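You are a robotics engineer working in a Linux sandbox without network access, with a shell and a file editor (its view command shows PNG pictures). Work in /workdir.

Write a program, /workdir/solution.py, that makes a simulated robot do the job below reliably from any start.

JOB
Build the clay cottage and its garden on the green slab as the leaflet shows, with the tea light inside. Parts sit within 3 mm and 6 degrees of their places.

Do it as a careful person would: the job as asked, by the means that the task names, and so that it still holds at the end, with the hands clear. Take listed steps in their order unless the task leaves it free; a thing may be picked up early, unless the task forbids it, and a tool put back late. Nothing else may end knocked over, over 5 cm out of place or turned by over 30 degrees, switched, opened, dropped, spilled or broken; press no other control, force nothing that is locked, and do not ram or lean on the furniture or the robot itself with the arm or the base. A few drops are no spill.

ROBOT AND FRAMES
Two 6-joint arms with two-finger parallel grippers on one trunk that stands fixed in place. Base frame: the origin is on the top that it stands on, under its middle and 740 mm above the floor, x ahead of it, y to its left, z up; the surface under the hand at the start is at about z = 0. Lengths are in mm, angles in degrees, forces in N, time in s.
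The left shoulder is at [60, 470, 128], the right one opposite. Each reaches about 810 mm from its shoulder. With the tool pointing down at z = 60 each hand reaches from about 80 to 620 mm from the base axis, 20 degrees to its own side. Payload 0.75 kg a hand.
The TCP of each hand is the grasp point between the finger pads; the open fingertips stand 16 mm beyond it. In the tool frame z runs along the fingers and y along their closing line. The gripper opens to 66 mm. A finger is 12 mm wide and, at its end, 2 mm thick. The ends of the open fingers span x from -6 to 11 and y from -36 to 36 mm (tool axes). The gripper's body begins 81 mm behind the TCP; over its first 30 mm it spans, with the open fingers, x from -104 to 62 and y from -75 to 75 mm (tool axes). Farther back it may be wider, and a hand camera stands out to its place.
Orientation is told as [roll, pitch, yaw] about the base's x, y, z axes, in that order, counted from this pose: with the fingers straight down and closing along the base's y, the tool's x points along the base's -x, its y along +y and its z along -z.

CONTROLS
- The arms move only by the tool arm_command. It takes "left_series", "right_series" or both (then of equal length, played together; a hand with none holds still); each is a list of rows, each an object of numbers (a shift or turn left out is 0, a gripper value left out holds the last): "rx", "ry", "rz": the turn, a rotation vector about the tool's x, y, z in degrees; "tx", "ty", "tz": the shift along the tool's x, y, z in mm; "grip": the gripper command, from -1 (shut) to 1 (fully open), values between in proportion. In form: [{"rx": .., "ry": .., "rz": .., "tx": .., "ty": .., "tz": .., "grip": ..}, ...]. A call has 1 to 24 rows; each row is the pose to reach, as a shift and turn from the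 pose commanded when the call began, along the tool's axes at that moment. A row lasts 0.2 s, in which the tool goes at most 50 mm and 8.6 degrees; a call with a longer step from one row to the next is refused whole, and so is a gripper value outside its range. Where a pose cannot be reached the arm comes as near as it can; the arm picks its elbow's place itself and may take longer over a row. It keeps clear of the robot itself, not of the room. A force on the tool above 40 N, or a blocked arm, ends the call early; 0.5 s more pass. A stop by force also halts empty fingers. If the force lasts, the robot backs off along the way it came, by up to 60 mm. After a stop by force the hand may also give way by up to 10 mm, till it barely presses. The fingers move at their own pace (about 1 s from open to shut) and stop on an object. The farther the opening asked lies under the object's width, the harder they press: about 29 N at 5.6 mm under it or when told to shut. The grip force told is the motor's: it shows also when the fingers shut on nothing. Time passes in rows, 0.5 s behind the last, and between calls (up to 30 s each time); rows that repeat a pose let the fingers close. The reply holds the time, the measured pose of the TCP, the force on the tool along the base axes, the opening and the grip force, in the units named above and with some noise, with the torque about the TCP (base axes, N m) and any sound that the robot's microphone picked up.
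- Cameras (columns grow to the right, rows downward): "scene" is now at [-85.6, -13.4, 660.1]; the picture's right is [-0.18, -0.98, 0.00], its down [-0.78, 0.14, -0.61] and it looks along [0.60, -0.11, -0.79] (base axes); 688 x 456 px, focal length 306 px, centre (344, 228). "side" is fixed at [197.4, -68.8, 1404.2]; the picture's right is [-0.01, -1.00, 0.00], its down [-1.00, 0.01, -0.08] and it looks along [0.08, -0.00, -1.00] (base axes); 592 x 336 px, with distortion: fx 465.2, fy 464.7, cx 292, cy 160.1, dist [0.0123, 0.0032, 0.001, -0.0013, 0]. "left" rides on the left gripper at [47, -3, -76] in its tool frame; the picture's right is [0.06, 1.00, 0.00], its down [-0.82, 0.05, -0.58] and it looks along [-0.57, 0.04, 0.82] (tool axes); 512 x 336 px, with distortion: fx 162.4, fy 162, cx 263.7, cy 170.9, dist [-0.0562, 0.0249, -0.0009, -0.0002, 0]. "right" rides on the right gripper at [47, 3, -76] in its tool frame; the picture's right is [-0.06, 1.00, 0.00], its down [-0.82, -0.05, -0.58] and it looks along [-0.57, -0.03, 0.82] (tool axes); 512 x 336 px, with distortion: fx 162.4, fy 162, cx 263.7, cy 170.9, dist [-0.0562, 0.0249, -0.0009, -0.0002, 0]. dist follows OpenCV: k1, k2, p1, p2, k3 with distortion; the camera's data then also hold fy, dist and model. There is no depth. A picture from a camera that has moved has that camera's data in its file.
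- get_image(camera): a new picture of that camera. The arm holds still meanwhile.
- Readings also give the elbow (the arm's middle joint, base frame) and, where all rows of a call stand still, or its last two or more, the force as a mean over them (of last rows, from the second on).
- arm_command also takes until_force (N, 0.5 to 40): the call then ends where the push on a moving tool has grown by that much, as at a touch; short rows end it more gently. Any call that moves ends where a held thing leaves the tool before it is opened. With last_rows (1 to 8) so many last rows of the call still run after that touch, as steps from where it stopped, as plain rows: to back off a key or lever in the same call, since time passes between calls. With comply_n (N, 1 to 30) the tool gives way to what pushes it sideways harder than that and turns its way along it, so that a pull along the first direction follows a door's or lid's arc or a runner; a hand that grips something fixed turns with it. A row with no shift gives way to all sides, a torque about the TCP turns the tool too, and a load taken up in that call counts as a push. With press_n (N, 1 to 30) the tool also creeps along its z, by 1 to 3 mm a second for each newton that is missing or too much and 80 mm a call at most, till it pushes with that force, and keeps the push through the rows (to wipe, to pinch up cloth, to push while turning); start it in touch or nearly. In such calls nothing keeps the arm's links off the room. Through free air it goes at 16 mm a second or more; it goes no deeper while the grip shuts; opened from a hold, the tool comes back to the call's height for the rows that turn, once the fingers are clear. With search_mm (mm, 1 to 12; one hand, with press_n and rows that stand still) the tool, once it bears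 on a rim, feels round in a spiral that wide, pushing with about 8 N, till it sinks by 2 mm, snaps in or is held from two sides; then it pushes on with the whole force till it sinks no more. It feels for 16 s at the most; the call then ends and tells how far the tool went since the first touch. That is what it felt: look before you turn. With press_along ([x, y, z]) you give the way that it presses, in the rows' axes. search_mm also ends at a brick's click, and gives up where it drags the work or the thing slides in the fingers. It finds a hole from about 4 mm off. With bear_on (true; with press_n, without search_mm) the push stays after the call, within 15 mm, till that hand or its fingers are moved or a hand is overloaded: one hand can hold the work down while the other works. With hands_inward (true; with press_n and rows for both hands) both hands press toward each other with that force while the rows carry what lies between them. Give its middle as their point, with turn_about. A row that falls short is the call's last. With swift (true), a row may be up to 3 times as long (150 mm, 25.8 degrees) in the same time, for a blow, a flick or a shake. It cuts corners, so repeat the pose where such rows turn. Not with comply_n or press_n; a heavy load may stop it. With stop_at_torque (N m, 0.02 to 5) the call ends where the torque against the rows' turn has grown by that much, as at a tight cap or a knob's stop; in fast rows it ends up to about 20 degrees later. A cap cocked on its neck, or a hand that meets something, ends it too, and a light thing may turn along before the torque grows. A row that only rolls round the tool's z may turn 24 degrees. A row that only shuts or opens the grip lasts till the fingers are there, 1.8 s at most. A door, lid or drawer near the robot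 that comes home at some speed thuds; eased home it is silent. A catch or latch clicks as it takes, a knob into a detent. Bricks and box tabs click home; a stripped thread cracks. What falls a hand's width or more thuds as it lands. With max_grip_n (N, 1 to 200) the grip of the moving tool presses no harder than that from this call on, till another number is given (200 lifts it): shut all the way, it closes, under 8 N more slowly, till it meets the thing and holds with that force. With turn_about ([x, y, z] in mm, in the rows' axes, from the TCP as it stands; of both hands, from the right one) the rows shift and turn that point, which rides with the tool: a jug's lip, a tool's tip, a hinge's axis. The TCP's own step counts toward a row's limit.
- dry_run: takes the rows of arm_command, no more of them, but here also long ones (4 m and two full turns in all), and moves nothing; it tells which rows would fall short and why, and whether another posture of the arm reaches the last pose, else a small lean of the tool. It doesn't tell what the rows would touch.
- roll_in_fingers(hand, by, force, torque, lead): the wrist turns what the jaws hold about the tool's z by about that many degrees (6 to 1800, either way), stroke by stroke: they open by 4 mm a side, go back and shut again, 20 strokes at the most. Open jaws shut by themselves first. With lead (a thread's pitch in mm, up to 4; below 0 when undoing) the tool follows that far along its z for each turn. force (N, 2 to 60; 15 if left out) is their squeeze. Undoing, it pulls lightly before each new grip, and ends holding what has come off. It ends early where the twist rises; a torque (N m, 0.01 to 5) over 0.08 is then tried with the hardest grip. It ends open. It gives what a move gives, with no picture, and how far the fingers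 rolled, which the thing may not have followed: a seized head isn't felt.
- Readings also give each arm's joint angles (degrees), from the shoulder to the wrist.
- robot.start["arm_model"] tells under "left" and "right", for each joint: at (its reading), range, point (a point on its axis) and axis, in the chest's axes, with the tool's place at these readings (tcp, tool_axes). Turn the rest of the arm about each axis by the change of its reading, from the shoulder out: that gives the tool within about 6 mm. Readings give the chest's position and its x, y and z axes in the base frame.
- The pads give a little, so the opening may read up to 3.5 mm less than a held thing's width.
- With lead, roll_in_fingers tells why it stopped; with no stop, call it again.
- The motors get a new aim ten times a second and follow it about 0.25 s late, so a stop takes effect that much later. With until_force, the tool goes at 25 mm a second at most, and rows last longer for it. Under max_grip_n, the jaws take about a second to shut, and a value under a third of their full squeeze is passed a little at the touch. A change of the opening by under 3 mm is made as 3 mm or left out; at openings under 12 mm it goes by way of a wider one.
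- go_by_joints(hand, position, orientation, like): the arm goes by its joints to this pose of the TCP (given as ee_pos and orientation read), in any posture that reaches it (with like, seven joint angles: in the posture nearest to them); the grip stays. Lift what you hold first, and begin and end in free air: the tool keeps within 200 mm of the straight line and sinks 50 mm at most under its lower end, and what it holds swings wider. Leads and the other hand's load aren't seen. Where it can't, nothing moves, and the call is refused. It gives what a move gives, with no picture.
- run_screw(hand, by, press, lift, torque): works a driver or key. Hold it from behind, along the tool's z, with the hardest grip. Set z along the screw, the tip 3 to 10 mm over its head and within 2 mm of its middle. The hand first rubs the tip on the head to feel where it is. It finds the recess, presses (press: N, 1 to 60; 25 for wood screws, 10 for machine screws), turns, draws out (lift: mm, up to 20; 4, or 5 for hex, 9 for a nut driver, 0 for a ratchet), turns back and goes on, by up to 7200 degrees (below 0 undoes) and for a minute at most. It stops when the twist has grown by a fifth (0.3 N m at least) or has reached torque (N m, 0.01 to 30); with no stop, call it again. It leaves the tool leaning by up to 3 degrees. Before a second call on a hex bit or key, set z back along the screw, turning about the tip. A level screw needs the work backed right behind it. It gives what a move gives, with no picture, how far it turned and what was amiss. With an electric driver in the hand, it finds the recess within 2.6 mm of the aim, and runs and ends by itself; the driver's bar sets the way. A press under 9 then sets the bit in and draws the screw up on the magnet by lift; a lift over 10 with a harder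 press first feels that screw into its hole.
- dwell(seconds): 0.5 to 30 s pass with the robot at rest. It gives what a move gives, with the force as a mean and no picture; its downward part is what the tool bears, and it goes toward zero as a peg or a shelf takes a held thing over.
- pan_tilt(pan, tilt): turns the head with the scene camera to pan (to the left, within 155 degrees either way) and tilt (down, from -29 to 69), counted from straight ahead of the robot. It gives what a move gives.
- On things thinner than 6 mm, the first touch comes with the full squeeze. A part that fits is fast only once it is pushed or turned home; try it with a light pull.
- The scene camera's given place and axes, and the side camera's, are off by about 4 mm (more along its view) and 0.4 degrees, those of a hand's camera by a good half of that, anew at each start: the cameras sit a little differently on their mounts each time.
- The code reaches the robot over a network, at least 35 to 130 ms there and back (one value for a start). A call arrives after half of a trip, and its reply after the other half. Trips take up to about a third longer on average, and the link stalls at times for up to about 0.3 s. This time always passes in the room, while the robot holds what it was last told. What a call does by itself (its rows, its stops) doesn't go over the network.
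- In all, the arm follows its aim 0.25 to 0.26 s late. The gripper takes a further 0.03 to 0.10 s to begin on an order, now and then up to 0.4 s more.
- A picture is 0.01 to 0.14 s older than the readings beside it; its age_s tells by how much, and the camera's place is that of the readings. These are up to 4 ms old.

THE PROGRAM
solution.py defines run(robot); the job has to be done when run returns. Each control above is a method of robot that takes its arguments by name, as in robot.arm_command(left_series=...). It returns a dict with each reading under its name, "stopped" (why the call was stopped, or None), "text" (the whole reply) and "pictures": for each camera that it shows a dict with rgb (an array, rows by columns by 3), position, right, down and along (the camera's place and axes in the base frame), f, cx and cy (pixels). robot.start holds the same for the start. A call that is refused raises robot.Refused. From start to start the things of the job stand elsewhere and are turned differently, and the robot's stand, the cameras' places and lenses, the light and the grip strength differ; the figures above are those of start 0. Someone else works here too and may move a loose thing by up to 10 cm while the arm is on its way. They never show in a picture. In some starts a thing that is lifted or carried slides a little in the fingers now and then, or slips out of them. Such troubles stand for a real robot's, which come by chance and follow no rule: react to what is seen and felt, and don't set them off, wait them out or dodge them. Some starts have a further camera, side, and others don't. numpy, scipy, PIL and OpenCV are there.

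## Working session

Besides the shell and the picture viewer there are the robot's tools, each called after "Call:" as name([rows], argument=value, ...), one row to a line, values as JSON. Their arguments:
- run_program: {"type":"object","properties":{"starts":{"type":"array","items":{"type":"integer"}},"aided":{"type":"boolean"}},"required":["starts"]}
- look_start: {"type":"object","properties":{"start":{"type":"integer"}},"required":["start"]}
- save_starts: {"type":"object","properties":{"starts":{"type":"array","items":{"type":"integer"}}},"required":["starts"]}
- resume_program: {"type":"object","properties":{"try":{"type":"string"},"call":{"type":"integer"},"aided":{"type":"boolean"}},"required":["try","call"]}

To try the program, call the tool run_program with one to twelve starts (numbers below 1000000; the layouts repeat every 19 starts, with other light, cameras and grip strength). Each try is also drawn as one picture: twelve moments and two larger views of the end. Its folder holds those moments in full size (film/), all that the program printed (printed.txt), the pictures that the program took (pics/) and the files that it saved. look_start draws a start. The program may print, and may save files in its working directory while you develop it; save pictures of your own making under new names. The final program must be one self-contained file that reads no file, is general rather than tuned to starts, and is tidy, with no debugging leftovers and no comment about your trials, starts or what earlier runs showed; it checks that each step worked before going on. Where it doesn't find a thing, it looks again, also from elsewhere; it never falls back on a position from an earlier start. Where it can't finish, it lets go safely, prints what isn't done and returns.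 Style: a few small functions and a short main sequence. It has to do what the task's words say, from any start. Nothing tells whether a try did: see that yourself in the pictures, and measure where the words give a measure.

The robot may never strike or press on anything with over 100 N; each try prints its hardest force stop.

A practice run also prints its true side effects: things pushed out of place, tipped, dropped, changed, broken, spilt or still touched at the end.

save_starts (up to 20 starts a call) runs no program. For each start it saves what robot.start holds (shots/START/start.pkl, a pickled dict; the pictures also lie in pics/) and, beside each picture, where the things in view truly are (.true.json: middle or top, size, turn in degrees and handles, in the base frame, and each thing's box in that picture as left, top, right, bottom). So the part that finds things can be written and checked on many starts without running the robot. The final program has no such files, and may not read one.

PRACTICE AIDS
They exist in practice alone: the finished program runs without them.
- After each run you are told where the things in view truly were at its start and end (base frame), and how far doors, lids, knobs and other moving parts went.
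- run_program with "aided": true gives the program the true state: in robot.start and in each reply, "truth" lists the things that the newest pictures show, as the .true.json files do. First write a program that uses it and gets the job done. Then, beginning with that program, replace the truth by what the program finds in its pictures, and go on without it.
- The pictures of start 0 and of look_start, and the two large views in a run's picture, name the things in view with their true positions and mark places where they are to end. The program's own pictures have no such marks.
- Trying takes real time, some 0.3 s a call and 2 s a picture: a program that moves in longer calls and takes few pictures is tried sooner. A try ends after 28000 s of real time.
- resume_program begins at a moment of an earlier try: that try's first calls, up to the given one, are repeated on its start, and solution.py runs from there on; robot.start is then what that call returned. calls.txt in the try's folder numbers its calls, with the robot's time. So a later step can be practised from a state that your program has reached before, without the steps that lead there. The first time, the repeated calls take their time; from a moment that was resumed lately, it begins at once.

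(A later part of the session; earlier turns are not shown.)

```bash
cd /workdir && cat src/d_view.py src/e_fit.py
```

```text
# ---------------------------------------------------------------- pictures

# Ranges of log(red / green), log(blue / green) and log brightness, counted from those of the table's wood.
PAINTS = {"lawn": [(-0.6, -0.22), (-0.45, 0.05), (-1.8, 0.7)], "leaf": [(-0.9, -0.3), (-0.4, 0.08), (-1.8, -0.1)],
          "blue": [(-1.2, -0.22), (0.3, 1.4), (-1.2, 0.7)], "red": [(0.22, 1.4), (-0.4, 0.35), (-1.6, 0.6)],
          "brown": [(0.04, 0.28), (-0.4, 0.14), (-1.7, -0.25)], "white": [(-0.32, -0.04), (0.08, 0.44), (-0.6, 2)],
          "cream": [(-0.3, -0.04), (0.04, 0.36), (-0.6, 2)], "pine": [(-0.22, 0.04), (-0.1, 0.14), (0.22, 2)],
          "flame": [(-0.2, 0.4), (-1.2, 0), (-0.4, 2)]}
# How far shade and the light thrown back by nearby things may widen those ranges.
SHADE = np.array([(-0.14, 0.07), (-0.26, 0.05), (-0.4, 0.3)])
WOOD = np.array([0.2, -0.33])

# A finger's cross-sections: z, its span in x, and its span outward from the gripping line.
FINGER_SECTIONS = [(16, -1.5, 9, 0.3, 3), (-39, -18, 20, 6, 22), (-46, -20, 26.5, 6.5, 25), (-53, -23, 27.5, 7, 26),
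                   (-59, -22, 24, 7.5, 26), (-61, -17, 18, 7.5, 25), (-80, -17, 18, 7.5, 25), (-80, -19, 18, -40, 42),
                   (-90, -19, 10, -40, 42)]


class Edges:
    """Points on the edges of a thing that a picture should show: in space, in the picture, the way
    across the edge out of the face that shows, that face's paint, and whether the paint ends there."""

    def __init__(self, *columns):
        self.columns = columns
        self.points, self.pixels, self.across, self.paints, self.outline = columns

    def __len__(self):
        return len(self.points)

    def only(self, keep):
        return Edges(*(column[keep] for column in self.columns))


class View:
    """A picture with its camera's pose, and what of the robot stands in its way."""

    freedom = np.ones(6)

    def __init__(self, picture, T, balls=(), wood=None):
        self.image, self.T, self.balls = picture["rgb"], T, np.reshape(balls, (-1, 4))
        self.focal = np.array([picture["f"], picture.get("fy", picture["f"])])
        self.centre = np.array([picture["cx"], picture["cy"]]) - 0.5
        self.distortion = np.array(picture.get("dist", np.zeros(5)), float)
        self.size = np.array(self.image.shape[1::-1])
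        self.frame = np.pad(np.zeros(self.size[::-1] - 6, np.uint8), 3, constant_values=1)
        self.mask, self.wood, self.q, self.doubt = self.frame, wood, None, None
        self.tints = {}

    def tones(self):
        soft = cv2.GaussianBlur(np.float32(self.image), (0, 0), 0.7) + 8
        return np.log(np.dstack([soft[..., 0] / soft[..., 1], soft[..., 2] / soft[..., 1], soft.mean(2)]))

    def table_tone(self):
        """The tone that the table's wood has for this camera."""
        top = grid(range(0, 560, 10), range(-450, 450, 10), 0)
        top = top[apply(inv(self.T), top)[:, 2] > 50]
        tones = self.tones[self.index(self.project(top[self.shows(top, [])]))]
        wood = np.median(tones, 0)
        for _ in range(3):
            wood = np.median(tones[(abs(tones - wood) / (1, 1, 5)).max(1).argsort()[:len(tones) // 2]], 0)
        return wood

    def tint(self, paint, shaded=False):
        """How well each pixel has the paint's colour, from 0 to 1."""
        if (paint, shaded) not in self.tints:
            tint = self.tint(paint) if shaded else 0
            for one in paint.split(" or "):
                low, high = np.float32((PAINTS[one] + shaded * SHADE).T + self.wood)
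                inside = (0.5 + np.minimum(self.tones - low, high - self.tones) / np.float32([0.06, 0.06, 0.2])).clip(0, 1)
                tint = np.maximum(tint, inside[..., 0] * inside[..., 1] * inside[..., 2] * (0.8 if shaded else 1))
            self.tints[paint, shaded] = np.float16(tint * (self.mask == 0))
        return self.tints[paint, shaded]

    def vivid(self):
        """The image with the wood's grain and shadows toned down and all other colours strengthened."""
        wood = unit(np.exp([WOOD[0], 0, WOOD[1]]))
        return cv2.transform(np.float32(self.image), 2.2 * np.eye(3) - 1.4 * np.outer(wood, wood))

    def contrasts(self):
        """For eight directions, how much of an edge across it each pixel has, from 0 to 1."""
        soft = cv2.GaussianBlur(self.vivid, (0, 0), 1.0)
        gx, gy = cv2.Sobel(soft, -1, 1, 0) / 8, cv2.Sobel(soft, -1, 0, 1) / 8
        angles = np.float32(np.arange(8) * np.pi / 8)
        slopes = np.sqrt([cv2.transform((gx * np.cos(a) + gy * np.sin(a)) ** 2, np.ones((1, 3))) for a in angles])
        excess = (slopes - 0.7 * np.roll(slopes, 4, 0) - 1).clip(0)
        return np.float16(1.3 * excess / (excess + 8) * (self.mask == 0))

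    def index(self, pixels):
        places = pixels.round().clip(0, self.size - 1).astype(int)
        return places[..., 1], places[..., 0]

    def mask_fingers(self, lens, width, margin):
        self.mask = self.frame.copy()
        for side in (-1, 1):
            rings = [level(rect(x0 - margin, x1 + margin, side * (width / 2 + y0 - margin),
                                side * (width / 2 + y1 + margin)), z) for z, x0, x1, y0, y1 in FINGER_SECTIONS]
            for pair in zip(rings, rings[1:]):
                corners = self.pixels(apply(inv(lens), np.vstack(pair))).round().astype(np.int32)
                cv2.fillConvexPoly(self.mask, cv2.convexHull(corners), 1)
        self.mask = cv2.dilate(self.mask, np.ones((5, 5)))

    def pixels(self, local):
        x, y = (local[:, :2] / np.maximum(local[:, 2:], 1)).T
        k1, k2, p1, p2, k3 = self.distortion
        r = np.minimum(x * x + y * y, 5)
        gain = 1 + r * (k1 + r * (k2 + r * k3))
        bent = x * gain + 2 * p1 * x * y + p2 * (r + 2 * x * x), y * gain + p1 * (r + 2 * y * y) + 2 * p2 * x * y
        return np.stack(bent, 1) * self.focal + self.centre

    def project(self, points):
        return self.pixels(apply(inv(self.T), np.reshape(points, (-1, 3))))

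    def shows(self, points, things):
        eye = self.T[:3, 3]
        seen = self.mask[self.index(self.project(points))] == 0
        for thing in things:
            if seen.any():
                back = inv(thing.T)
                seen[seen] = ~thing.solid.hides(apply(back, eye), apply(back, points[seen]))
        centres = self.balls[:, :3] - eye
        along = unit(points - eye) @ centres.T
        nearest = along.clip(0, np.linalg.norm(points - eye, axis=1, keepdims=True))
        off = (centres ** 2).sum(1) + nearest * (nearest - 2 * along)
        return seen & (off > (self.balls[:, 3] + 2) ** 2).all(1)

    def edges(self, thing, others=(), spacing=2.0):
        solid, local = thing.solid, inv(self.T) @ thing.T
        front = (solid.normals @ inv(local)[:3, 3] > solid.offsets)[solid.sides]
        outline = front[:, 0] != front[:, 1]
        pieces = np.flatnonzero(outline | (solid.sharp & front[:, 0]))
        a, b = (apply(local, end[pieces]) for end in solid.pieces)
        chords = self.pixels(b) - self.pixels(a)
        lengths = np.linalg.norm(chords, axis=1) * (np.minimum(a[:, 2], b[:, 2]) > 15)
        total = np.r_[0, np.cumsum(lengths)]
        marks = np.arange(spacing / 2, total[-1], spacing)
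        j = np.searchsorted(total, marks) - 1
        points = apply(self.T, a[j] + (b - a)[j] * ((marks - total[j]) / lengths[j])[:, None])
        second = (3 * front + (solid.normals @ thing.T[2, :3])[solid.sides])[pieces[j]].argmax(1)
        across = unit(chords)[j, ::-1] * np.where(second[:, None], (1, -1), (-1, 1))
        paints = solid.colours[solid.sides[pieces[j], second]]
        edges = Edges(points, self.project(points), across, paints, (outline | solid.painted)[pieces[j]])
        seen = self.shows(points, [thing] + [other for other in others if other is not thing])
        return edges.only(seen & (paints != "wood"))


def sample(image, pixels):
    """The image's values at an array of places, whose last axis is (column, row)."""
    places = pixels.astype(np.float32).reshape(len(pixels), -1, 2)
    values = cv2.remap(image, places, None, cv2.INTER_CUBIC, borderMode=cv2.BORDER_REPLICATE)
    return values.reshape(pixels.shape[:-1] + image.shape[2:])


# ---------------------------------------------------------------- fitting shapes to pictures

def slack(sideways, height=0.0, tilt=0.0, spin=0.0):
    """How far a pose may be off, as columns of nudges."""
    return np.diag([sideways, sideways, height, tilt, tilt, spin]).astype(float)


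def about(point, T):
    """Changes nudges that turn about a point into nudges of the pose T."""
    out = np.eye(6)
    out[:3, 3:] = np.radians(np.cross(np.eye(3), T[:3, 3] - point).T)
    return out


def find_edges(view, edges, reach):
    """How far across each edge point the picture has an edge, and how much that is worth."""
    steps = np.arange(-np.ceil(2 * reach) - 2, np.ceil(2 * reach) + 2.1, 0.5)
    line = edges.pixels[:, None] + steps[:, None] * edges.across[:, None]
    beside = edges.across[:, None, ::-1] * (0.8, -0.8)
    profile = sum(sample(view.vivid, line + k * beside) for k in (-1, 0, 1)) / 3
    slope = 2 * np.linalg.norm(ndimage.gaussian_filter1d(profile, 1.0, axis=1, order=1), axis=2)
    before, here, after = slope[:, :-2], slope[:, 1:-1], slope[:, 2:]
    merit = ((here >= before) & (here > after) & (here > 4)) * np.minimum(here, 40)
    merit *= np.exp(-0.5 * (steps[1:-1] / (1.5 * reach)) ** 2)
    best = np.arange(len(edges)), merit.argmax(1)
    curve = np.minimum(before[best] - 2 * here[best] + after[best], -1e-3)
    offset = steps[1:-1][best[1]] + (0.25 * (before[best] - after[best]) / curve).clip(-0.5, 0.5)
    light = profile.mean(2).clip(0) + 5
    within, beyond = (light[best[0], (best[1] + k).clip(0, len(steps) - 1)] for k in (-3, 5))
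    glare = 0.45 * (within - beyond) / (within + beyond)
    return offset - glare, (merit[best] > 0) * np.minimum(here[best] / 16, 1)


def fit(views, things, slacks, others=(), reaches=(3, 2, 1.5, 1, 1)):
    """Moves the things and views that have slack till the things' edges lie on those in the pictures."""
    slacks = {item: loose * item.freedom for item, loose in slacks.items()}
    place = {item: slice(6 * i, 6 * i + 6) for i, item in enumerate(slacks)}
    first = {item: item.T for item in slacks}
    state = np.zeros(6 * len(slacks))
    for reach in reaches:
        blocks = []
        for view, thing in itertools.product(views, things):
            edges = view.edges(thing, {*things, *others})
            if len(edges) < 6:
                continue
            pull = np.stack([((view.project(edges.points + 0.01 * axis) - edges.pixels) * edges.across).sum(1)
                             for axis in np.eye(3)], 1) / 0.01
            rows = np.zeros((len(edges), len(state)))
            for item, sign in ((thing, 1), (view, -1)):
                if item in slacks:
                    lever = np.radians(np.cross(edges.points - item.T[:3, 3], pull))
                    rows[:, place[item]] = sign * np.c_[pull, lever] @ slacks[item]
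            bias = np.c_[0.25 * edges.outline, 0.07 * edges.across]
            blocks.append((rows, bias, *find_edges(view, edges, reach), np.zeros(len(edges))))
        step = np.zeros(len(state))
        for _ in range(4):
            normal, right = np.eye(len(state)), -state
            for rows, bias, offset, worth, shared in blocks:
                rest = offset - rows @ step
                weight = worth / (0.25 * reach ** 2 + (rest - shared) ** 2)
                blame = np.linalg.solve(np.eye(3) + (bias.T * weight) @ bias, bias.T * weight)
                shared[:] = bias @ (blame @ rest)
                weighted = (rows - bias @ (blame @ rows)).T * weight
                normal, right = normal + weighted @ rows, right + weighted @ offset
            step = np.linalg.solve(normal, right)
        state += step
        for item in slacks:
            item.T = nudged(first[item], slacks[item] @ state[place[item]])
    for item in slacks:
        item.doubt = slacks[item] @ np.linalg.inv(normal)[place[item], place[item]] @ slacks[item].T


def support(view, edges, shifts=0.0):
    """How well the picture bears out each edge point, in contrast and in colour, for each set of shifts."""
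    pixels = edges.pixels + shifts
    direction = np.round(np.arctan2(edges.across[:, 1], edges.across[:, 0]) * 8 / np.pi).astype(int) % 8
    contrast = view.contrasts[(direction, *view.index(pixels))]
    tint = np.zeros(contrast.shape)
    for paint in set(edges.paints):
        these = edges.paints == paint
        inside, outside = (view.tint(paint, shaded)[view.index(pixels[..., these, :] + off * edges.across[these])]
                           for off, shaded in ((-1.5, view.q is not None), (2.5, False)))
        tint[..., these] = inside * (1 - 0.7 * outside * edges.outline[these])
    return contrast, tint


def joint(contrast, tint):
    return (0.3 + 0.7 * contrast) * (0.3 + 0.7 * tint)


def rough_evidence(view, edges, shifts):
    batches = (support(view, edges, shifts[i:i + 100]) for i in range(0, len(shifts), 100))
    return np.concatenate([(joint(*batch) - 0.3).sum(-1) for batch in batches])


def agreement(view, thing, others):
    """For each of a thing's edge points in a view, how surely the picture has it just there, from 0 to 1.
    From close by, the edges tell more than the colours."""
    edges = view.edges(thing, others, 1.5)
    if len(edges) < 6:
        return np.zeros(0)
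    contrast, tint = support(view, edges)
    offset, worth = find_edges(view, edges, 1)
    found = np.minimum(1.5 * contrast, 1) * (worth > 0) * np.exp(-0.6 * offset ** 2)
    return joint(found, tint) if view.q is None else 0.65 * found + (0.15 + 0.2 * found) * tint


def verdict(marks):
    """The mean of the marks of agreement; undecided where they are few."""
    return (marks.sum() + 0.45 * 8) / (len(marks) + 8)


def merit(view, thing, others):
    return verdict(agreement(view, thing, others))


def swing(view, things, others, span):
    """Turns a camera by up to span degrees to where its picture agrees best with the things."""
    edges = Edges(*map(np.concatenate, zip(*(view.edges(thing, others, 5).columns for thing in things))))
    local = apply(inv(view.T), edges.points)
    turns = [turn(*span * np.array(t)) for t in itertools.product(*[np.linspace(-1, 1, n) for n in (23, 23, 7)])]
    shifts = np.array([np.float16(view.pixels(local @ T[:3, :3]) - edges.pixels) for T in turns])
    view.T = view.T @ turns[rough_evidence(view, edges, shifts).argmax()]


def fit_chain(arm, views):
    """Finds the errors of the arm that explain where its camera was; returns the views that they explain."""
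    spread = np.repeat([1.0, 2.5, 6.0, 0.5, 3.0, 0.25], 3)
    scales = [np.linalg.inv(np.linalg.cholesky(4 * view.doubt + slack(0.15, 0.15, 0.04, 0.04) ** 2)) for view in views]

    def gaps(errors):
        chain, lens = Chain(arm.chain.side, errors), nudged(arm.mount, errors[12:])
        return [scale @ gap(chain.tool(view.q) @ lens, view.T) for view, scale in zip(views, scales)]

    def misfit(errors):
        return np.concatenate([step / (1 + step @ step / 20) ** 0.35 for step in gaps(errors)] + [errors / spread])

    errors = optimize.least_squares(misfit, np.zeros(18), x_scale=spread, max_nfev=40).x
    arm.chain = Chain(arm.chain.side, errors)
    return [view for view, step in zip(views, gaps(errors)) if step @ step < 60]


# ---------------------------------------------------------------- finding things

def patches(views, kind, places, others, count):
    """Those of the places at which all views show a patch of the kind's colour and size."""
    merit = np.ones(len(places))
    for view in views:
        tint = np.float32(view.tint(kind.paint))
        for other in others:
            local = apply(inv(view.T) @ other.T, other.solid.dots)
            if other.kind.paint.startswith(kind.paint) and local[:, 2].min() > 15:
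                hull = cv2.convexHull(view.pixels(local).round().astype(np.int32))
                cv2.polylines(cv2.fillConvexPoly(tint, hull, 0), [hull], True, 0, 3)
        local = apply(inv(view.T), places)
        sizes = np.round(2 * np.log2(0.5 * kind.girth * view.focal[0] / local[:, 2].clip(60)))
        blob = np.zeros(len(places))
        for size in np.unique(sizes):
            inner, outer = (cv2.GaussianBlur(tint, (0, 0), k * 2 ** (size / 2)) for k in (1, 2.5))
            blob[sizes == size] = (inner - 0.7 * outer)[view.index(view.pixels(local[sizes == size]))]
        merit *= blob.clip(0) ** (1 / len(views))
    while count and merit.max() > 0.04:
        best, count = places[merit.argmax()], count - 1
        merit[np.linalg.norm((places - best)[:, :2], axis=1) < 1.3 * kind.girth] = 0
        yield best


def resting_poses(kind, heart):
    """The ways in which a thing may lie with its heart at this point."""
    for attitude in kind.attitudes:
        span = 360 / len(kind.turns) if abs(attitude[2, 2]) > 0.999 else 360
        for yaw in np.arange(0, span, min(20, 400 / kind.radius)):
            yield shift(*heart) @ turn(z=yaw) @ attitude @ shift(*-kind.heart)


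def fitted(views, kind, T, others, loose, reaches=(2, 1.5, 1, 1)):
    """A thing fitted from this pose, with the evidence for it and, as merit, how well the worst view agrees."""
    thing = Thing(kind, T)
    fit(views, [thing], {thing: about(apply(T, kind.heart), T) @ loose}, others, reaches)
    marks = [agreement(view, thing, others) for view in views]
    thing.evidence = sum((mark - 0.4).sum() for mark in marks)
    thing.merit = min(map(verdict, marks))
    return thing


def surest(things):
    return max(filter(None, things), key=lambda thing: thing.evidence, default=None)


def best_pose(views, kind, guesses, others, span, rise, loose):
    """Tries the guesses, shifted by up to span sideways and rise in height, and fits the best of them."""
    pixel = min(np.linalg.norm(guesses[0][:3, 3] - view.T[:3, 3]) / view.focal[0] for view in views)
    step = max(span / 14, rise / 4, 0.8 * pixel, 1.3)
    axes = [np.arange(-round(extent / step), round(extent / step) + 1) * step for extent in (span, span, rise)]
    moves, rough = np.array(list(itertools.product(*axes))), []
    for T in guesses:
        heart, total = apply(T, kind.heart), np.zeros(len(moves))
        for view in views:
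            spacing = max(1.5, kind.radius * view.focal[0] / np.linalg.norm(heart - view.T[:3, 3]) / 8)
            edges = view.edges(Thing(kind, T), others if len(guesses) < 20 else (), spacing)
            total += spacing * rough_evidence(view, edges, (view.project(heart + moves) - view.project(heart))[:, None])
        rough.append((total.max(), shift(*moves[total.argmax()]) @ T))
    rough.sort(key=lambda pair: -pair[0])
    tilts = [round(lean(T) / 20) for _, T in rough]
    tried = [fitted(views, kind, T, others, loose) for i, (_, T) in enumerate(rough) if i < 3 or tilts[i] not in tilts[:i]]
    return surest(tried + [fitted(views, kind, T, others, loose, (5, 3, 2, 1.5, 1, 1)) for T in (guesses[0], surest(tried).T)])


def either_way(views, thing, others, loose):
    """The thing or, if that fits the views better, the thing turned round."""
    return surest([thing, len(thing.kind.turns) == 1 and fitted(views, thing.kind, thing.T @ turn(z=180), others, loose)])
```

```bash
cd /workdir && cat src/f_world.py src/g_look.py
```

```text
# ---------------------------------------------------------------- the table

# What the arms keep off: the camera's mast, and, counted from the board, the leaflet, the pots and the walls.
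MAST = Kind("mast", loft([level(oval(0, 0, 62), 0), level(oval(-100, 0, 55), 700)], "grey"))
SURROUNDS = [Kind("leaflet", loft([level(rect(-215, 235, 190, 500), -9), level(rect(-215, 235, 335, 500), 260)], "grey")),
             Kind("pots", prism(rect(-700, 700, 255, 500), -9, 55, "grey")),
             Kind("back wall of the room", prism(rect(-900, 900, 330, 600), -9, 900, "grey")),
             Kind("side wall of the room", prism(rect(-900, -630, -900, 600), -9, 900, "grey"))]
FEET = np.array([(0, 0, 0, 70), (60, -470, 0, 100), (60, 470, 0, 100)])
UNSURVEYED = Kind("whatever lies about", moved(turn(z=-90), prism(mirrored([(190, 0), (650, 230), (650, 700)]), 0, 70, "grey")))


class Seat:
    """A place for a part on another thing. Its gates are the heights above it at which the part enters something."""

    def __init__(self, kind, base, place, *gates):
        self.kind, self.base, self.place, self.gates = kind, base, place, gates
        self.depth = max(gates, default=0)

    @property
    def T(self):
        return self.base.T @ self.place

    def holds(self, part):
        """Whether the part is down in the seat, which then leaves it little play."""
        placed = Thing(self.kind, part.twin(self.T))
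        x, y, z = part.middle - placed.middle
        return np.hypot(x, y) < 3.5 and abs(z) < 2 and apart(placed.T, part.T)[1] < 5


class Table:
    """What is known of the things on the table, and the leaflet's steps as lists of seats."""

    def __init__(self):
        slab, rack, block = self.stands = [Thing(kind) for kind in (SLAB, RACK, BLOCK)]
        self.slab, self.rack, self.block, self.board = slab, rack, block, Thing(BOARD)
        self.roof = Thing(ROOF)
        self.parts = ([Thing(kind) for kind in RACK_LOAD] + [self.roof]
                      + [Thing(kind) for kind in [TRUNK, FENCE, CROWN, LIGHT, CHIMNEY] + 3 * [TOADSTOOL]])
        self.steps = [
            [Seat(DOOR, slab, shift(-44, -14, -16), 16, 5), Seat(LIGHT, slab, HOUSE @ shift(z=-6), 6)],
            [Seat(FRONT, slab, HOUSE @ shift(0, -32, -11), 49, 11), Seat(BACK, slab, HOUSE @ shift(0, 32, -11), 11)],
            [Seat(GABLE, slab, HOUSE @ shift(x) @ turn(z=90), 51, 20) for x in (-43, 43)],
            [Seat(ROOF, slab, HOUSE @ shift(z=42), 40, 6)],
            [Seat(CHIMNEY, self.roof, shift(26, 0, 52), 12)],
            [Seat(TRUNK, slab, TRUNK_HOLE @ shift(z=-14), 14)],
            [Seat(CROWN, slab, TRUNK_HOLE @ shift(z=34), 14)],
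            [Seat(FENCE, slab, shift(58, -58, -12), 12)],
            [Seat(TOADSTOOL, slab, T @ shift(z=-12), 12) for T in TOADSTOOL_HOLES]]
        self.stores = ([Seat(kind, rack, T, 12) for kind, T in zip(RACK_LOAD, RACK_SLOTS)]
                       + [Seat(FENCE, block, shift(0, 20, -12), 12), Seat(TRUNK, block, shift(30, 85, -14), 14)])
        self.rests = ([Seat(TOADSTOOL, block, T @ shift(z=-12), 12) for T in BLOCK_HOLES]
                      + [Seat(CHIMNEY, block, BLOCK_SOCKET @ shift(z=-12), 12)] + self.steps[-1])
        self.built, self.false_leads = {}, []

    def things(self, *left_out):
        return [thing for thing in self.stands + [self.board] + self.parts
                if thing.T is not None and thing not in left_out]

    def obstacles(self, *left_out):
        fixed = [] if self.board.T is None else [Thing(kind, self.board.T) for kind in SURROUNDS]
        return self.things(*left_out) + fixed + [Thing(MAST, np.eye(4))]

    def loose(self):
        return [part for part in self.parts if part not in self.built.values()]

    def unfilled(self):
        """The empty seats in the leaflet's order; within a step, the one that lies behind the others comes first."""
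        def remoteness(seat):
            source = self.rack if seat.kind in RACK_LOAD else self.block
            return source.T is not None and apart(self.slab.T @ seat.place, source.T)[0]

        return [seat for step in self.steps for seat in sorted(step, key=remoteness)[::-1] if seat not in self.built]

    def drift(self, seat):
        """How far the roof has slid along its ridge, if this seat is for it or on it."""
        if not seat.gates or ROOF not in (seat.kind, seat.base.kind):
            return np.zeros(3)
        return self.slab.T[:3, 0] * (inv(self.slab.T @ HOUSE) @ self.roof.T)[0, 3]

    def seated(self, part, seat):
        return seat.holds(part) and np.linalg.norm(self.drift(seat)) < 2

    def free(self, seats, part):
        """Those of the seats that take this part and hold no other."""
        return [seat for seat in seats if seat.kind is part.kind
                and all(apart(seat.T, other.T)[0] > 15 for other in self.things(part) if other.kind is part.kind)]

    def clear_spots(self, part, attitude=np.eye(4)):
        """Places on the board or before it, near the middle of its front, where a part in this attitude has room."""
        things, spots = self.obstacles(part, self.board), []
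        places = sorted(grid(range(-160, 290, 20), range(-255, 120, 20), 0), key=lambda p: np.hypot(p[0], p[1] + 135))
        for yaw in range(0, 1 if part.kind.round and lean(attitude) < 1 else 360, 45):
            T = turn(z=yaw) @ attitude
            dots = apply(T, part.solid.dots)
            foot = np.r_[dots.mean(0)[:2], dots[:, 2].min()]
            for place in places:
                there = dots - foot + place
                on_board, before_it = abs(there[:, 1]).max() < 155, there[:, 1].max() < -175
                if (on_board or before_it) and clearance(np.insert(apply(self.board.T, there), 3, 0, 1), things) > 8:
                    spots.append(Seat(part.kind, self.board, shift(*place - foot - 9 * before_it * UP) @ T))
                    break
        return spots

    def carry_along(self, stand, before):
        """Lets the parts that were on a stand in its former pose follow it."""
        for part in self.things(self.board, *self.stands):
            if (abs(apply(inv(before), part.middle)) < stand.solid.high + (0, 0, 130)).all():
                part.T = stand.T @ inv(before) @ part.T

    def find_stand(self, view, stand, kind):
        others, before = [other for other in self.stands if other is not stand and other.T is not None], stand.T
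        places = grid(range(150, 520, 4), range(-520, 520, 4), 9 - kind.solid.low[2] + kind.heart[2])
        guesses = [T for heart in patches([view], kind, places, others, 3) for T in resting_poses(kind, heart)]
        best, loose = None, slack(5, spin=3)
        if guesses:
            best = best_pose([view], kind, guesses, others, 45, 0, loose)
            around = [shift(*move) @ best.T for move in grid((0, -56, 56), (0, -56, 56), 0)]
            best = either_way([view], best_pose([view], kind, around, others, 28, 0, loose), others, loose)
        if not best or best.merit < 0.4:
            raise Trouble(f"the {kind.name} is not to be seen")
        note("stand", kind.name, best.T[:3, 3], best.merit) #dev
        stand.T = best.T
        if before is not None:
            self.carry_along(stand, before)

    def place_board(self):
        along = heading(self.block.T[:3, 3] - self.rack.T[:3, 3]) + 1
        self.board.T = shift(*self.rack.T[:2, 3], 9) @ turn(z=along) @ shift(230)

    def grounded(self, kind, T, eye):
        """A pose moved along the line of sight till the thing rests on a stand, the board or the table."""
        ray, low = apply(T, kind.heart) - eye, apply(T, kind.solid.corners)[:, 2].min()
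        for ground in self.stands + [self.board]:
            moved_pose = shift(*ray * (ground.T[2, 3] - low) / ray[2]) @ T
            if (abs(apply(inv(ground.T) @ moved_pose, kind.heart)) < ground.solid.high)[:2].all():
                return moved_pose
        return shift(*ray * -low / ray[2]) @ T

    def level(self, point):
        """The height of the stand, the board or the table under a point."""
        return max((ground.T[2, 3] for ground in self.stands + [self.board]
                    if (abs(apply(inv(ground.T), point)) < ground.solid.high)[:2].all()), default=0)

    def rested(self, kind, T):
        """A pose moved straight down or up till the thing rests on what is under it."""
        return shift(z=self.level(apply(T, kind.heart)) - apply(T, kind.solid.corners)[:, 2].min()) @ T

    def untried(self, find):
        return all(np.linalg.norm(find.middle - lead) > 20 for lead in self.false_leads)

    def possible(self, find):
        """Whether a thing that seems to be seen has its middle outside the stands and the robot."""
        return (find.middle[2] > self.level(find.middle) - 2
                and (cdist([find.middle], FEET[:, :3]) > FEET[:, 3]).all())

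    def sightings(self, view, part, earlier):
        """What looks most like a part in a view from above: all over the table, or where it differs from an earlier one."""
        kind, others, eye = part.kind, self.things(part), view.T[:3, 3]
        ground = grid(range(-560, 550, 2), range(-400, 250, 2), -9)
        ground = apply(self.board.T, ground[(ground[:, 1] < 180) | (ground[:, 0] > 240)])
        ground = ground[(ground[:, 0] > 0) & (cdist(ground, FEET[:, :3]) > FEET[:, 3]).all(1)]
        places = ground + (eye - ground) * (9 + 0.7 * kind.heart[2]) / eye[2]
        if earlier:
            change = cv2.GaussianBlur((abs(view.tones - earlier.tones) / (1, 1, 2)).max(2), (0, 0), 2)
            change = change[view.index(view.project(places))]
            places = places[change >= min(0.06, change.max())]
        return [best_pose([view], kind, [self.grounded(kind, T, eye) for T in resting_poses(kind, heart)],
                          others, 3 + kind.radius / 6, 0, slack(3, spin=8))
                for heart in patches([view], kind, places, others, 5)]

    def spot(self, view, part, earlier=None):
        """Looks for a part in the seats that take it and all over the table, and tells whether it is there."""
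        kind, finds = part.kind, []
        for seat in self.free(self.stores + self.rests + self.unfilled()[:1], part):
            finds.append(best_pose([view], kind, [seat.T], self.things(part), 3, 0, slack(1.5, spin=1)))
            finds[-1].evidence *= 1.3
        if kind not in RACK_LOAD or all(find.merit < 0.55 for find in finds):
            finds += filter(self.possible, self.sightings(view, part, earlier))
        best = surest(find for find in finds if find.merit > 0.42 and find.evidence > 3 and self.untried(find))
        note("spot", kind.name, best and best.middle, best and lean(best.T), best and best.merit, np.array([f.evidence for f in finds])) #dev
        if best:
            part.T = best.T
        return bool(best)


# ---------------------------------------------------------------- looking

def scattered(postures, count, taken):
    """So many of the postures that lie far from each other and from those taken."""
    postures, scale = np.array(postures), (1, 1, 1, 1, 1, 2.5)
    for _ in range(count if len(postures) else 0):
        taken = taken + [postures[cdist(postures / scale, np.array(taken) / scale).min(1).argmax()]]
        yield taken[-1]


class Lookout:
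    """Keeps what is known of the table up to date with the cameras."""

    def __init__(self, robot, arms, table):
        self.robot, self.arms, self.table = robot, arms, table
        self.first_overview, self.close_ups = None, []
        self.woods = {name: View(picture, camera_pose(picture)).table_tone()
                      for name, picture in robot.start["pictures"].items()}

    def hand_view(self, arm, picture, margin=0.5):
        q = arm.nominal.joints(camera_pose(picture) @ inv(arm.mount))
        view = View(picture, arm.chain.tool(q) @ arm.lens, arm.other.balls(arm.other.q), self.woods[arm.name])
        view.mask_fingers(arm.lens, arm.width, margin)
        view.q = q
        view.meta = (len(_LOG) - 1, arm.name, arm.lens, arm.width, margin) #dev
        return view

    def look(self, arm, margin=0.5):
        view = self.hand_view(arm, self.robot.get_image(camera=arm.name)["pictures"][arm.name], margin)
        arm.q = view.q
        return view

    def overview(self):
        picture = self.robot.get_image(camera="scene")["pictures"]["scene"]
        T = self.first_overview.T if self.first_overview else camera_pose(picture)
        view = View(picture, T, np.vstack([arm.balls(arm.q) for arm in self.arms]), self.woods["scene"])
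        view.meta = (len(_LOG) - 1, "scene") #dev
        return view

    def tour(self, arm, place, count, earlier=()):
        """Pictures of a place from very different postures."""
        things = self.table.obstacles() + [Thing(UNSURVEYED, np.eye(4))]
        postures = [q for q in arm.viewpoints(place, (195, 240), (10, 30, 48)) if arm.room(q, things) > 25]
        postures, views = list(scattered(postures, count, [PARKED] + [view.q for view in earlier])), []
        while postures:
            with contextlib.suppress(Trouble):
                arm.travel(postures.pop(cdist(postures, [arm.q]).argmin()), things)
                self.robot.dwell(seconds=0.5)
                views.append(self.look(arm, 4))
        return views

    def calibrate(self, arm, stand):
        """Finds an arm's errors from pictures of the slab, then measures a further stand and refines both."""
        slab, things, views = self.table.slab, self.table.things(), []
        arm.chain = arm.nominal
        for count in (7, 4, 4):
            for view in self.tour(arm, slab.T[:3, 3], count, views):
                view.T = arm.nominal.tool(view.q) @ arm.mount
                swing(view, [slab], things, 9)
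                fit([view], [slab], {view: slack(7, 7, 3, 3)}, things, (6, 4, 3, 2, 1.5, 1))
                views.append(view)
            good = [view for view in views if merit(view, slab, things) > 0.6]
            note("cal", arm.name, np.array([merit(view, slab, things) for view in views])) #dev
            if len(good) >= 5 and len(fit_chain(arm, good)) >= 5:
                break
        else:
            raise Trouble(f"the {arm.name} camera doesn't make out the slab")
        beside = self.tour(arm, stand.T[:3, 3], 3, views)
        views, before = views + beside, stand.T
        stand.T = best_pose(beside, stand.kind, [before], self.table.things(stand), 10, 0, slack(4, spin=2)).T
        for _ in range(2):
            for view in views:
                view.T = arm.chain.tool(view.q) @ arm.lens
            fit(views, [slab, stand], {**dict.fromkeys(views, slack(2, 2, 1, 1)), stand: slack(2, spin=1)}, things)
            self.table.carry_along(stand, before)
            before = stand.T
            fit_chain(arm, views)
        note("cal", arm.chain.errors, np.std([gap(arm.chain.tool(v.q) @ arm.lens, v.T) for v in views], 0), stand.T[:3, 3]); snap("cal", views) #dev

    def survey(self, pan, tilt):
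        """Finds the stands, calibrates the arms and the scene camera on them, and finds the parts."""
        self.robot.pan_tilt(pan=pan, tilt=tilt)
        table, view = self.table, self.overview()
        for stand, kind in zip(table.stands, (SLAB, FULL_RACK, BLOCK)):
            table.find_stand(view, stand, kind)
        table.place_board()
        for part, slot in zip(table.parts, RACK_SLOTS):
            part.T = table.rack.T @ slot
        for arm, stand in zip(self.arms, sorted(table.stands[1:], key=lambda stand: -stand.T[1, 3])):
            self.calibrate(arm, stand)
            arm.travel(PARKED, table.obstacles() + [Thing(UNSURVEYED, np.eye(4))])
        table.place_board()
        view = self.overview()
        if merit(view, table.slab, table.things()) < 0.45:
            raise Trouble("the slab has moved")
        fit([view], table.stands, {view: slack(5, 5, 0.5, 0.5)}, table.things())
        self.first_overview = view
        for part in table.parts:
            table.spot(view, part)
        snap("survey", [view]) #dev

    def refresh(self):
        """Looks from above for the things that are no longer where they were."""
        table, view = self.table, self.overview()
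        for stand in table.stands:
            if merit(view, stand, table.things()) < 0.45:
                table.find_stand(view, stand, stand.kind)
        note("refresh", *["%s%d" % (t.kind.name[:2], 100 * merit(view, t, table.things())) for t in table.things(table.board)]) #dev
        for part in table.loose():
            if all(part is not arm.held for arm in self.arms):
                if part.T is None or merit(view, part, table.things()) < 0.38:
                    table.spot(view, part, part.lost is not None and self.first_overview)
        snap("refresh", [view]) #dev

    def seek(self, part):
        """Looks for a part that the scene camera doesn't show: under where it fell, else all over with the hand cameras."""
        if part.lost is not None:
            fallen = Thing(part.kind, self.table.rested(part.kind, part.lost))
            if self.table.untried(fallen):
                part.T = fallen.T
                return
        for arm in self.arms[::-1]:
            for place in grid((450, 250), arm.chain.side * np.array([-60, -300]), 9):
                if any(self.table.spot(view, part) for view in self.tour(arm, place, 2)):
                    return
            arm.travel(PARKED, self.table.obstacles())
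        self.table.false_leads.clear()
        raise Trouble(f"the {part.kind.name} is not to be seen")

    def observe(self, arm, part, earlier, keep_off=None):
        """Takes a picture of a part from where it shows best, and from another side than the earlier views. A part
        in the other hand is to be seen from low down, along the closing line, and also once it is lowered."""
        things, others, held = self.table.obstacles(), self.table.things(part), part is arm.other.held
        dots = apply(part.T, part.solid.dots[::len(part.solid.dots) // 60 + 1])
        dots = np.vstack([dots, dots[dots[:, 2] <= np.median(dots[:, 2])] - held * HEADROOM * UP])
        rays = [unit(part.middle - view.T[:3, 3]) for view in earlier] + held * [UP]
        closing = held * arm.other.tool[:3, 1]
        trial, choices = self.hand_view(arm, self.robot.start["pictures"][arm.name]), []
        for q in arm.viewpoints(dots.mean(0), part.kind.radius + np.array([110, 140, 185, 245, 325]), (20, 40, 58, 72)):
            if arm.room(q, things) > 14 and (keep_off is None or between(arm.balls(q), keep_off) > 28):
                trial.T = arm.chain.tool(q) @ arm.lens
                sight = part.middle - trial.T[:3, 3]
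                sine = np.prod([np.linalg.norm(np.cross(unit(sight), ray)) for ray in rays])
                worth = sine * (0.6 + abs(unit(sight) @ closing)) * trial.shows(dots, others).mean() / np.linalg.norm(sight)
                choices.append((worth / (1 + np.abs(q - arm.q).max() / 600), q))
        for _, q in sorted(choices, key=lambda choice: -choice[0])[:4]:
            with contextlib.suppress(Trouble):
                arm.travel(q, things)
                self.robot.dwell(seconds=0.5)
                return self.look(arm)
        raise Trouble(f"the {arm.name} camera gets no view of the {part.kind.name}")

    def search_round(self, views, part):
        """What looks most like a part near where it was thought to be, however it lies."""
        table, kind, others = self.table, part.kind, self.table.things(part)
        around, span, loose = np.arange(-30, 31, 2), 2 + kind.radius / 6, slack(3, 3, 10, 10)
        places = grid(around + part.middle[0], around + part.middle[1], range(4, int(part.middle[2]) + 40, 2))
        by_colour = [T for heart in patches(views, kind, places, others, 2) for T in resting_poses(kind, heart)]
        on_ground = [table.rested(kind, T) for T in resting_poses(kind, part.middle)]
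        finds = [best_pose(views, kind, guesses, others, sideways, rise, loose)
                 for guesses, sideways, rise in ((by_colour, span, span), (on_ground, 0.6 * kind.radius, 0)) if guesses]
        return surest(filter(table.possible, finds))

    def locate(self, part):
        """Measures a resting part from two sides with the nearer hand's camera."""
        arm = min(self.arms, key=lambda arm: apart(arm.chain.stand, part.T)[0])
        kind, others, views = part.kind, self.table.things(part), []
        for _ in range(2):
            views.append(self.observe(arm, part, views))
        best = best_pose(views, kind, [part.T], others, 8, 5, slack(3, 3, 3, 4))
        if best.merit < 0.5 or lean(best.T) > 4 or part.lost is not None:
            best = surest([best, self.search_round(views, part)])
        best = either_way(views, best, others, slack(3, 3, 3, 4))
        note("locate", kind.name, best.middle, lean(best.T), best.merit, "from", part.middle); snap("locate", views, best) #dev
        if best.merit < 0.39 or best.evidence < 3 or not self.table.possible(best):
            self.table.false_leads.append(part.middle)
            part.T = None
            raise Trouble(f"the {kind.name} is not where it was seen")
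        part.T, self.close_ups = best.T, views

    def recheck(self, arm, part):
        """Measures a part once more with the hand that is about to take it."""
        view, others = self.look(arm), self.table.things(part)
        before = part.T #dev
        slacks = {**dict.fromkeys(self.close_ups, slack(0.6, 0.6, 0.15, 0.15)), part: slack(1.5, 1.5, 2, 2)}
        fit(self.close_ups + [view], [part], slacks, others, (2, 1.5, 1))
        note("recheck", gap(before, part.T), merit(view, part, others)); snap("recheck", self.close_ups + [view], part) #dev
        if merit(view, part, others) < 0.4:
            raise Trouble(f"the {part.kind.name} has moved")

    def gauge(self, arm, views, seat=None, span=2):
        """Measures how a part sits in the arm's hand; the first view is that hand's. Given a seat, returns
        the part's pose in it, as that arm reckons poses."""
        part, table = arm.held, self.table
        part.T, others = arm.tool @ arm.hold, table.things(part)
        if seat:
            stand = seat.base if seat.base in table.stands else table.slab
            before = stand.T
            slacks = {seat.base: slack(0.7, 0.5, 0.7, 0.7), stand: slack(1, spin=0.4)}
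            fit(views, list(slacks), {**slacks, **dict.fromkeys(views, slack(0.7, 0.7, 0.2, 0.2))}, others + [part])
            note("stand merit", np.array([merit(view, stand, others + [part]) for view in views]), gap(before, stand.T)[[0, 1, 5]]) #dev
            if max(merit(view, stand, others + [part]) for view in views) < 0.42:
                stand.T = before
                raise Trouble(f"the {stand.kind.name} has moved")
            base = seat.base.T
            table.carry_along(stand, before)
            seat.base.T = base
        tool = views[0].T @ inv(arm.lens)
        loose = np.kron(np.eye(2), tool[:3, :3]) * (2, 1, 2, part.kind.wobble, 4, part.kind.wobble)
        tip = tool @ shift(*FINGERTIP)

        def search(reach):
            swings = sorted({*7 * part.freedom[4] * np.arange(-(reach // 3), reach // 3 + 1)}, key=abs)
            guesses = [tip @ turn(y=a) @ inv(tip) @ tool @ arm.hold for a in swings]
            return best_pose(views, part.kind, guesses, others, reach, reach, loose)

        best = search(span)
        if best.merit < 0.47:
            slipped = search(12)
            best = slipped if slipped.merit > 0.48 and slipped.evidence > best.evidence + 4 else best
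        note("gauge slip", gap(arm.hold, inv(tool) @ best.T), "merit", best.merit, "off", seat and gap(np.eye(4), inv(best.twin(seat.T)) @ best.T), "corr", gap(arm.tool, tool), "doubt", np.sqrt(np.diag(best.doubt))); snap("gauge", views, best) #dev
        if best.merit < 0.36 and best.evidence < 8:
            raise Trouble(f"the {part.kind.name} is not to be made out in the fingers")
        part.T, arm.hold, self.close_ups = best.T, inv(tool) @ best.T, views
        return seat and arm.tool @ inv(tool) @ part.twin(seat.T)

    def align(self, views, base):
        """Corrects the poses of the views by the slab and a further base, which may have slid if it is the roof."""
        slacks = dict.fromkeys(views, slack(1.5, 1, 0.3, 0.5))
        if base is self.table.roof:
            slacks[base] = slack(1.5, 0.5, 0.7, 0.7)
        fit(views, list({self.table.slab, base}), slacks, self.table.things())

    def inspect(self, part, seat):
        """Measures a part that has been set into a seat, from further sides unless it plainly sits there."""
        views, others = [self.look(arm) for arm in self.arms], self.table.things(part)
        self.align(views, seat.base)
        best = best_pose(views, part.kind, [part.twin(seat.T), part.T], others, 3, 3, slack(1.5, 1.5, 2, 2))
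        note("inspect", best.merit, gap(np.eye(4), inv(best.twin(seat.T)) @ best.T)); snap("inspect", views, best) #dev
        part.T = best.T
        if best.merit < 0.4 or not self.table.seated(part, seat):
            self.locate(part)

    def review(self):
        """Looks the work over from all round, and strikes off the outer parts that it doesn't show in their seats."""
        table, views = self.table, []
        for arm in self.arms:
            views += self.tour(arm, table.slab.T[:3, 3] + 40 * UP, 3)
            arm.travel(PARKED, table.obstacles())
        self.align(views, table.roof)
        note("review roof", gap(np.eye(4), inv(table.slab.T @ HOUSE @ shift(z=42)) @ table.roof.T)) #dev
        for seat in [seat for seat in table.built if seat.kind in (CHIMNEY, CROWN, FENCE, TOADSTOOL)]:
            part = table.built[seat]
            found = fitted(views, part.kind, part.T, table.things(part), slack(1.5, 1.5, 2, 2))
            note("review", part.kind.name, gap(np.eye(4), inv(found.twin(seat.T)) @ found.T), found.evidence, np.array([merit(view, found, table.things(part)) for view in views])) #dev
            if max(merit(view, found, table.things(part)) for view in views) < 0.46 or not table.seated(found, seat):
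                del table.built[seat]
        snap("review", views) #dev
```

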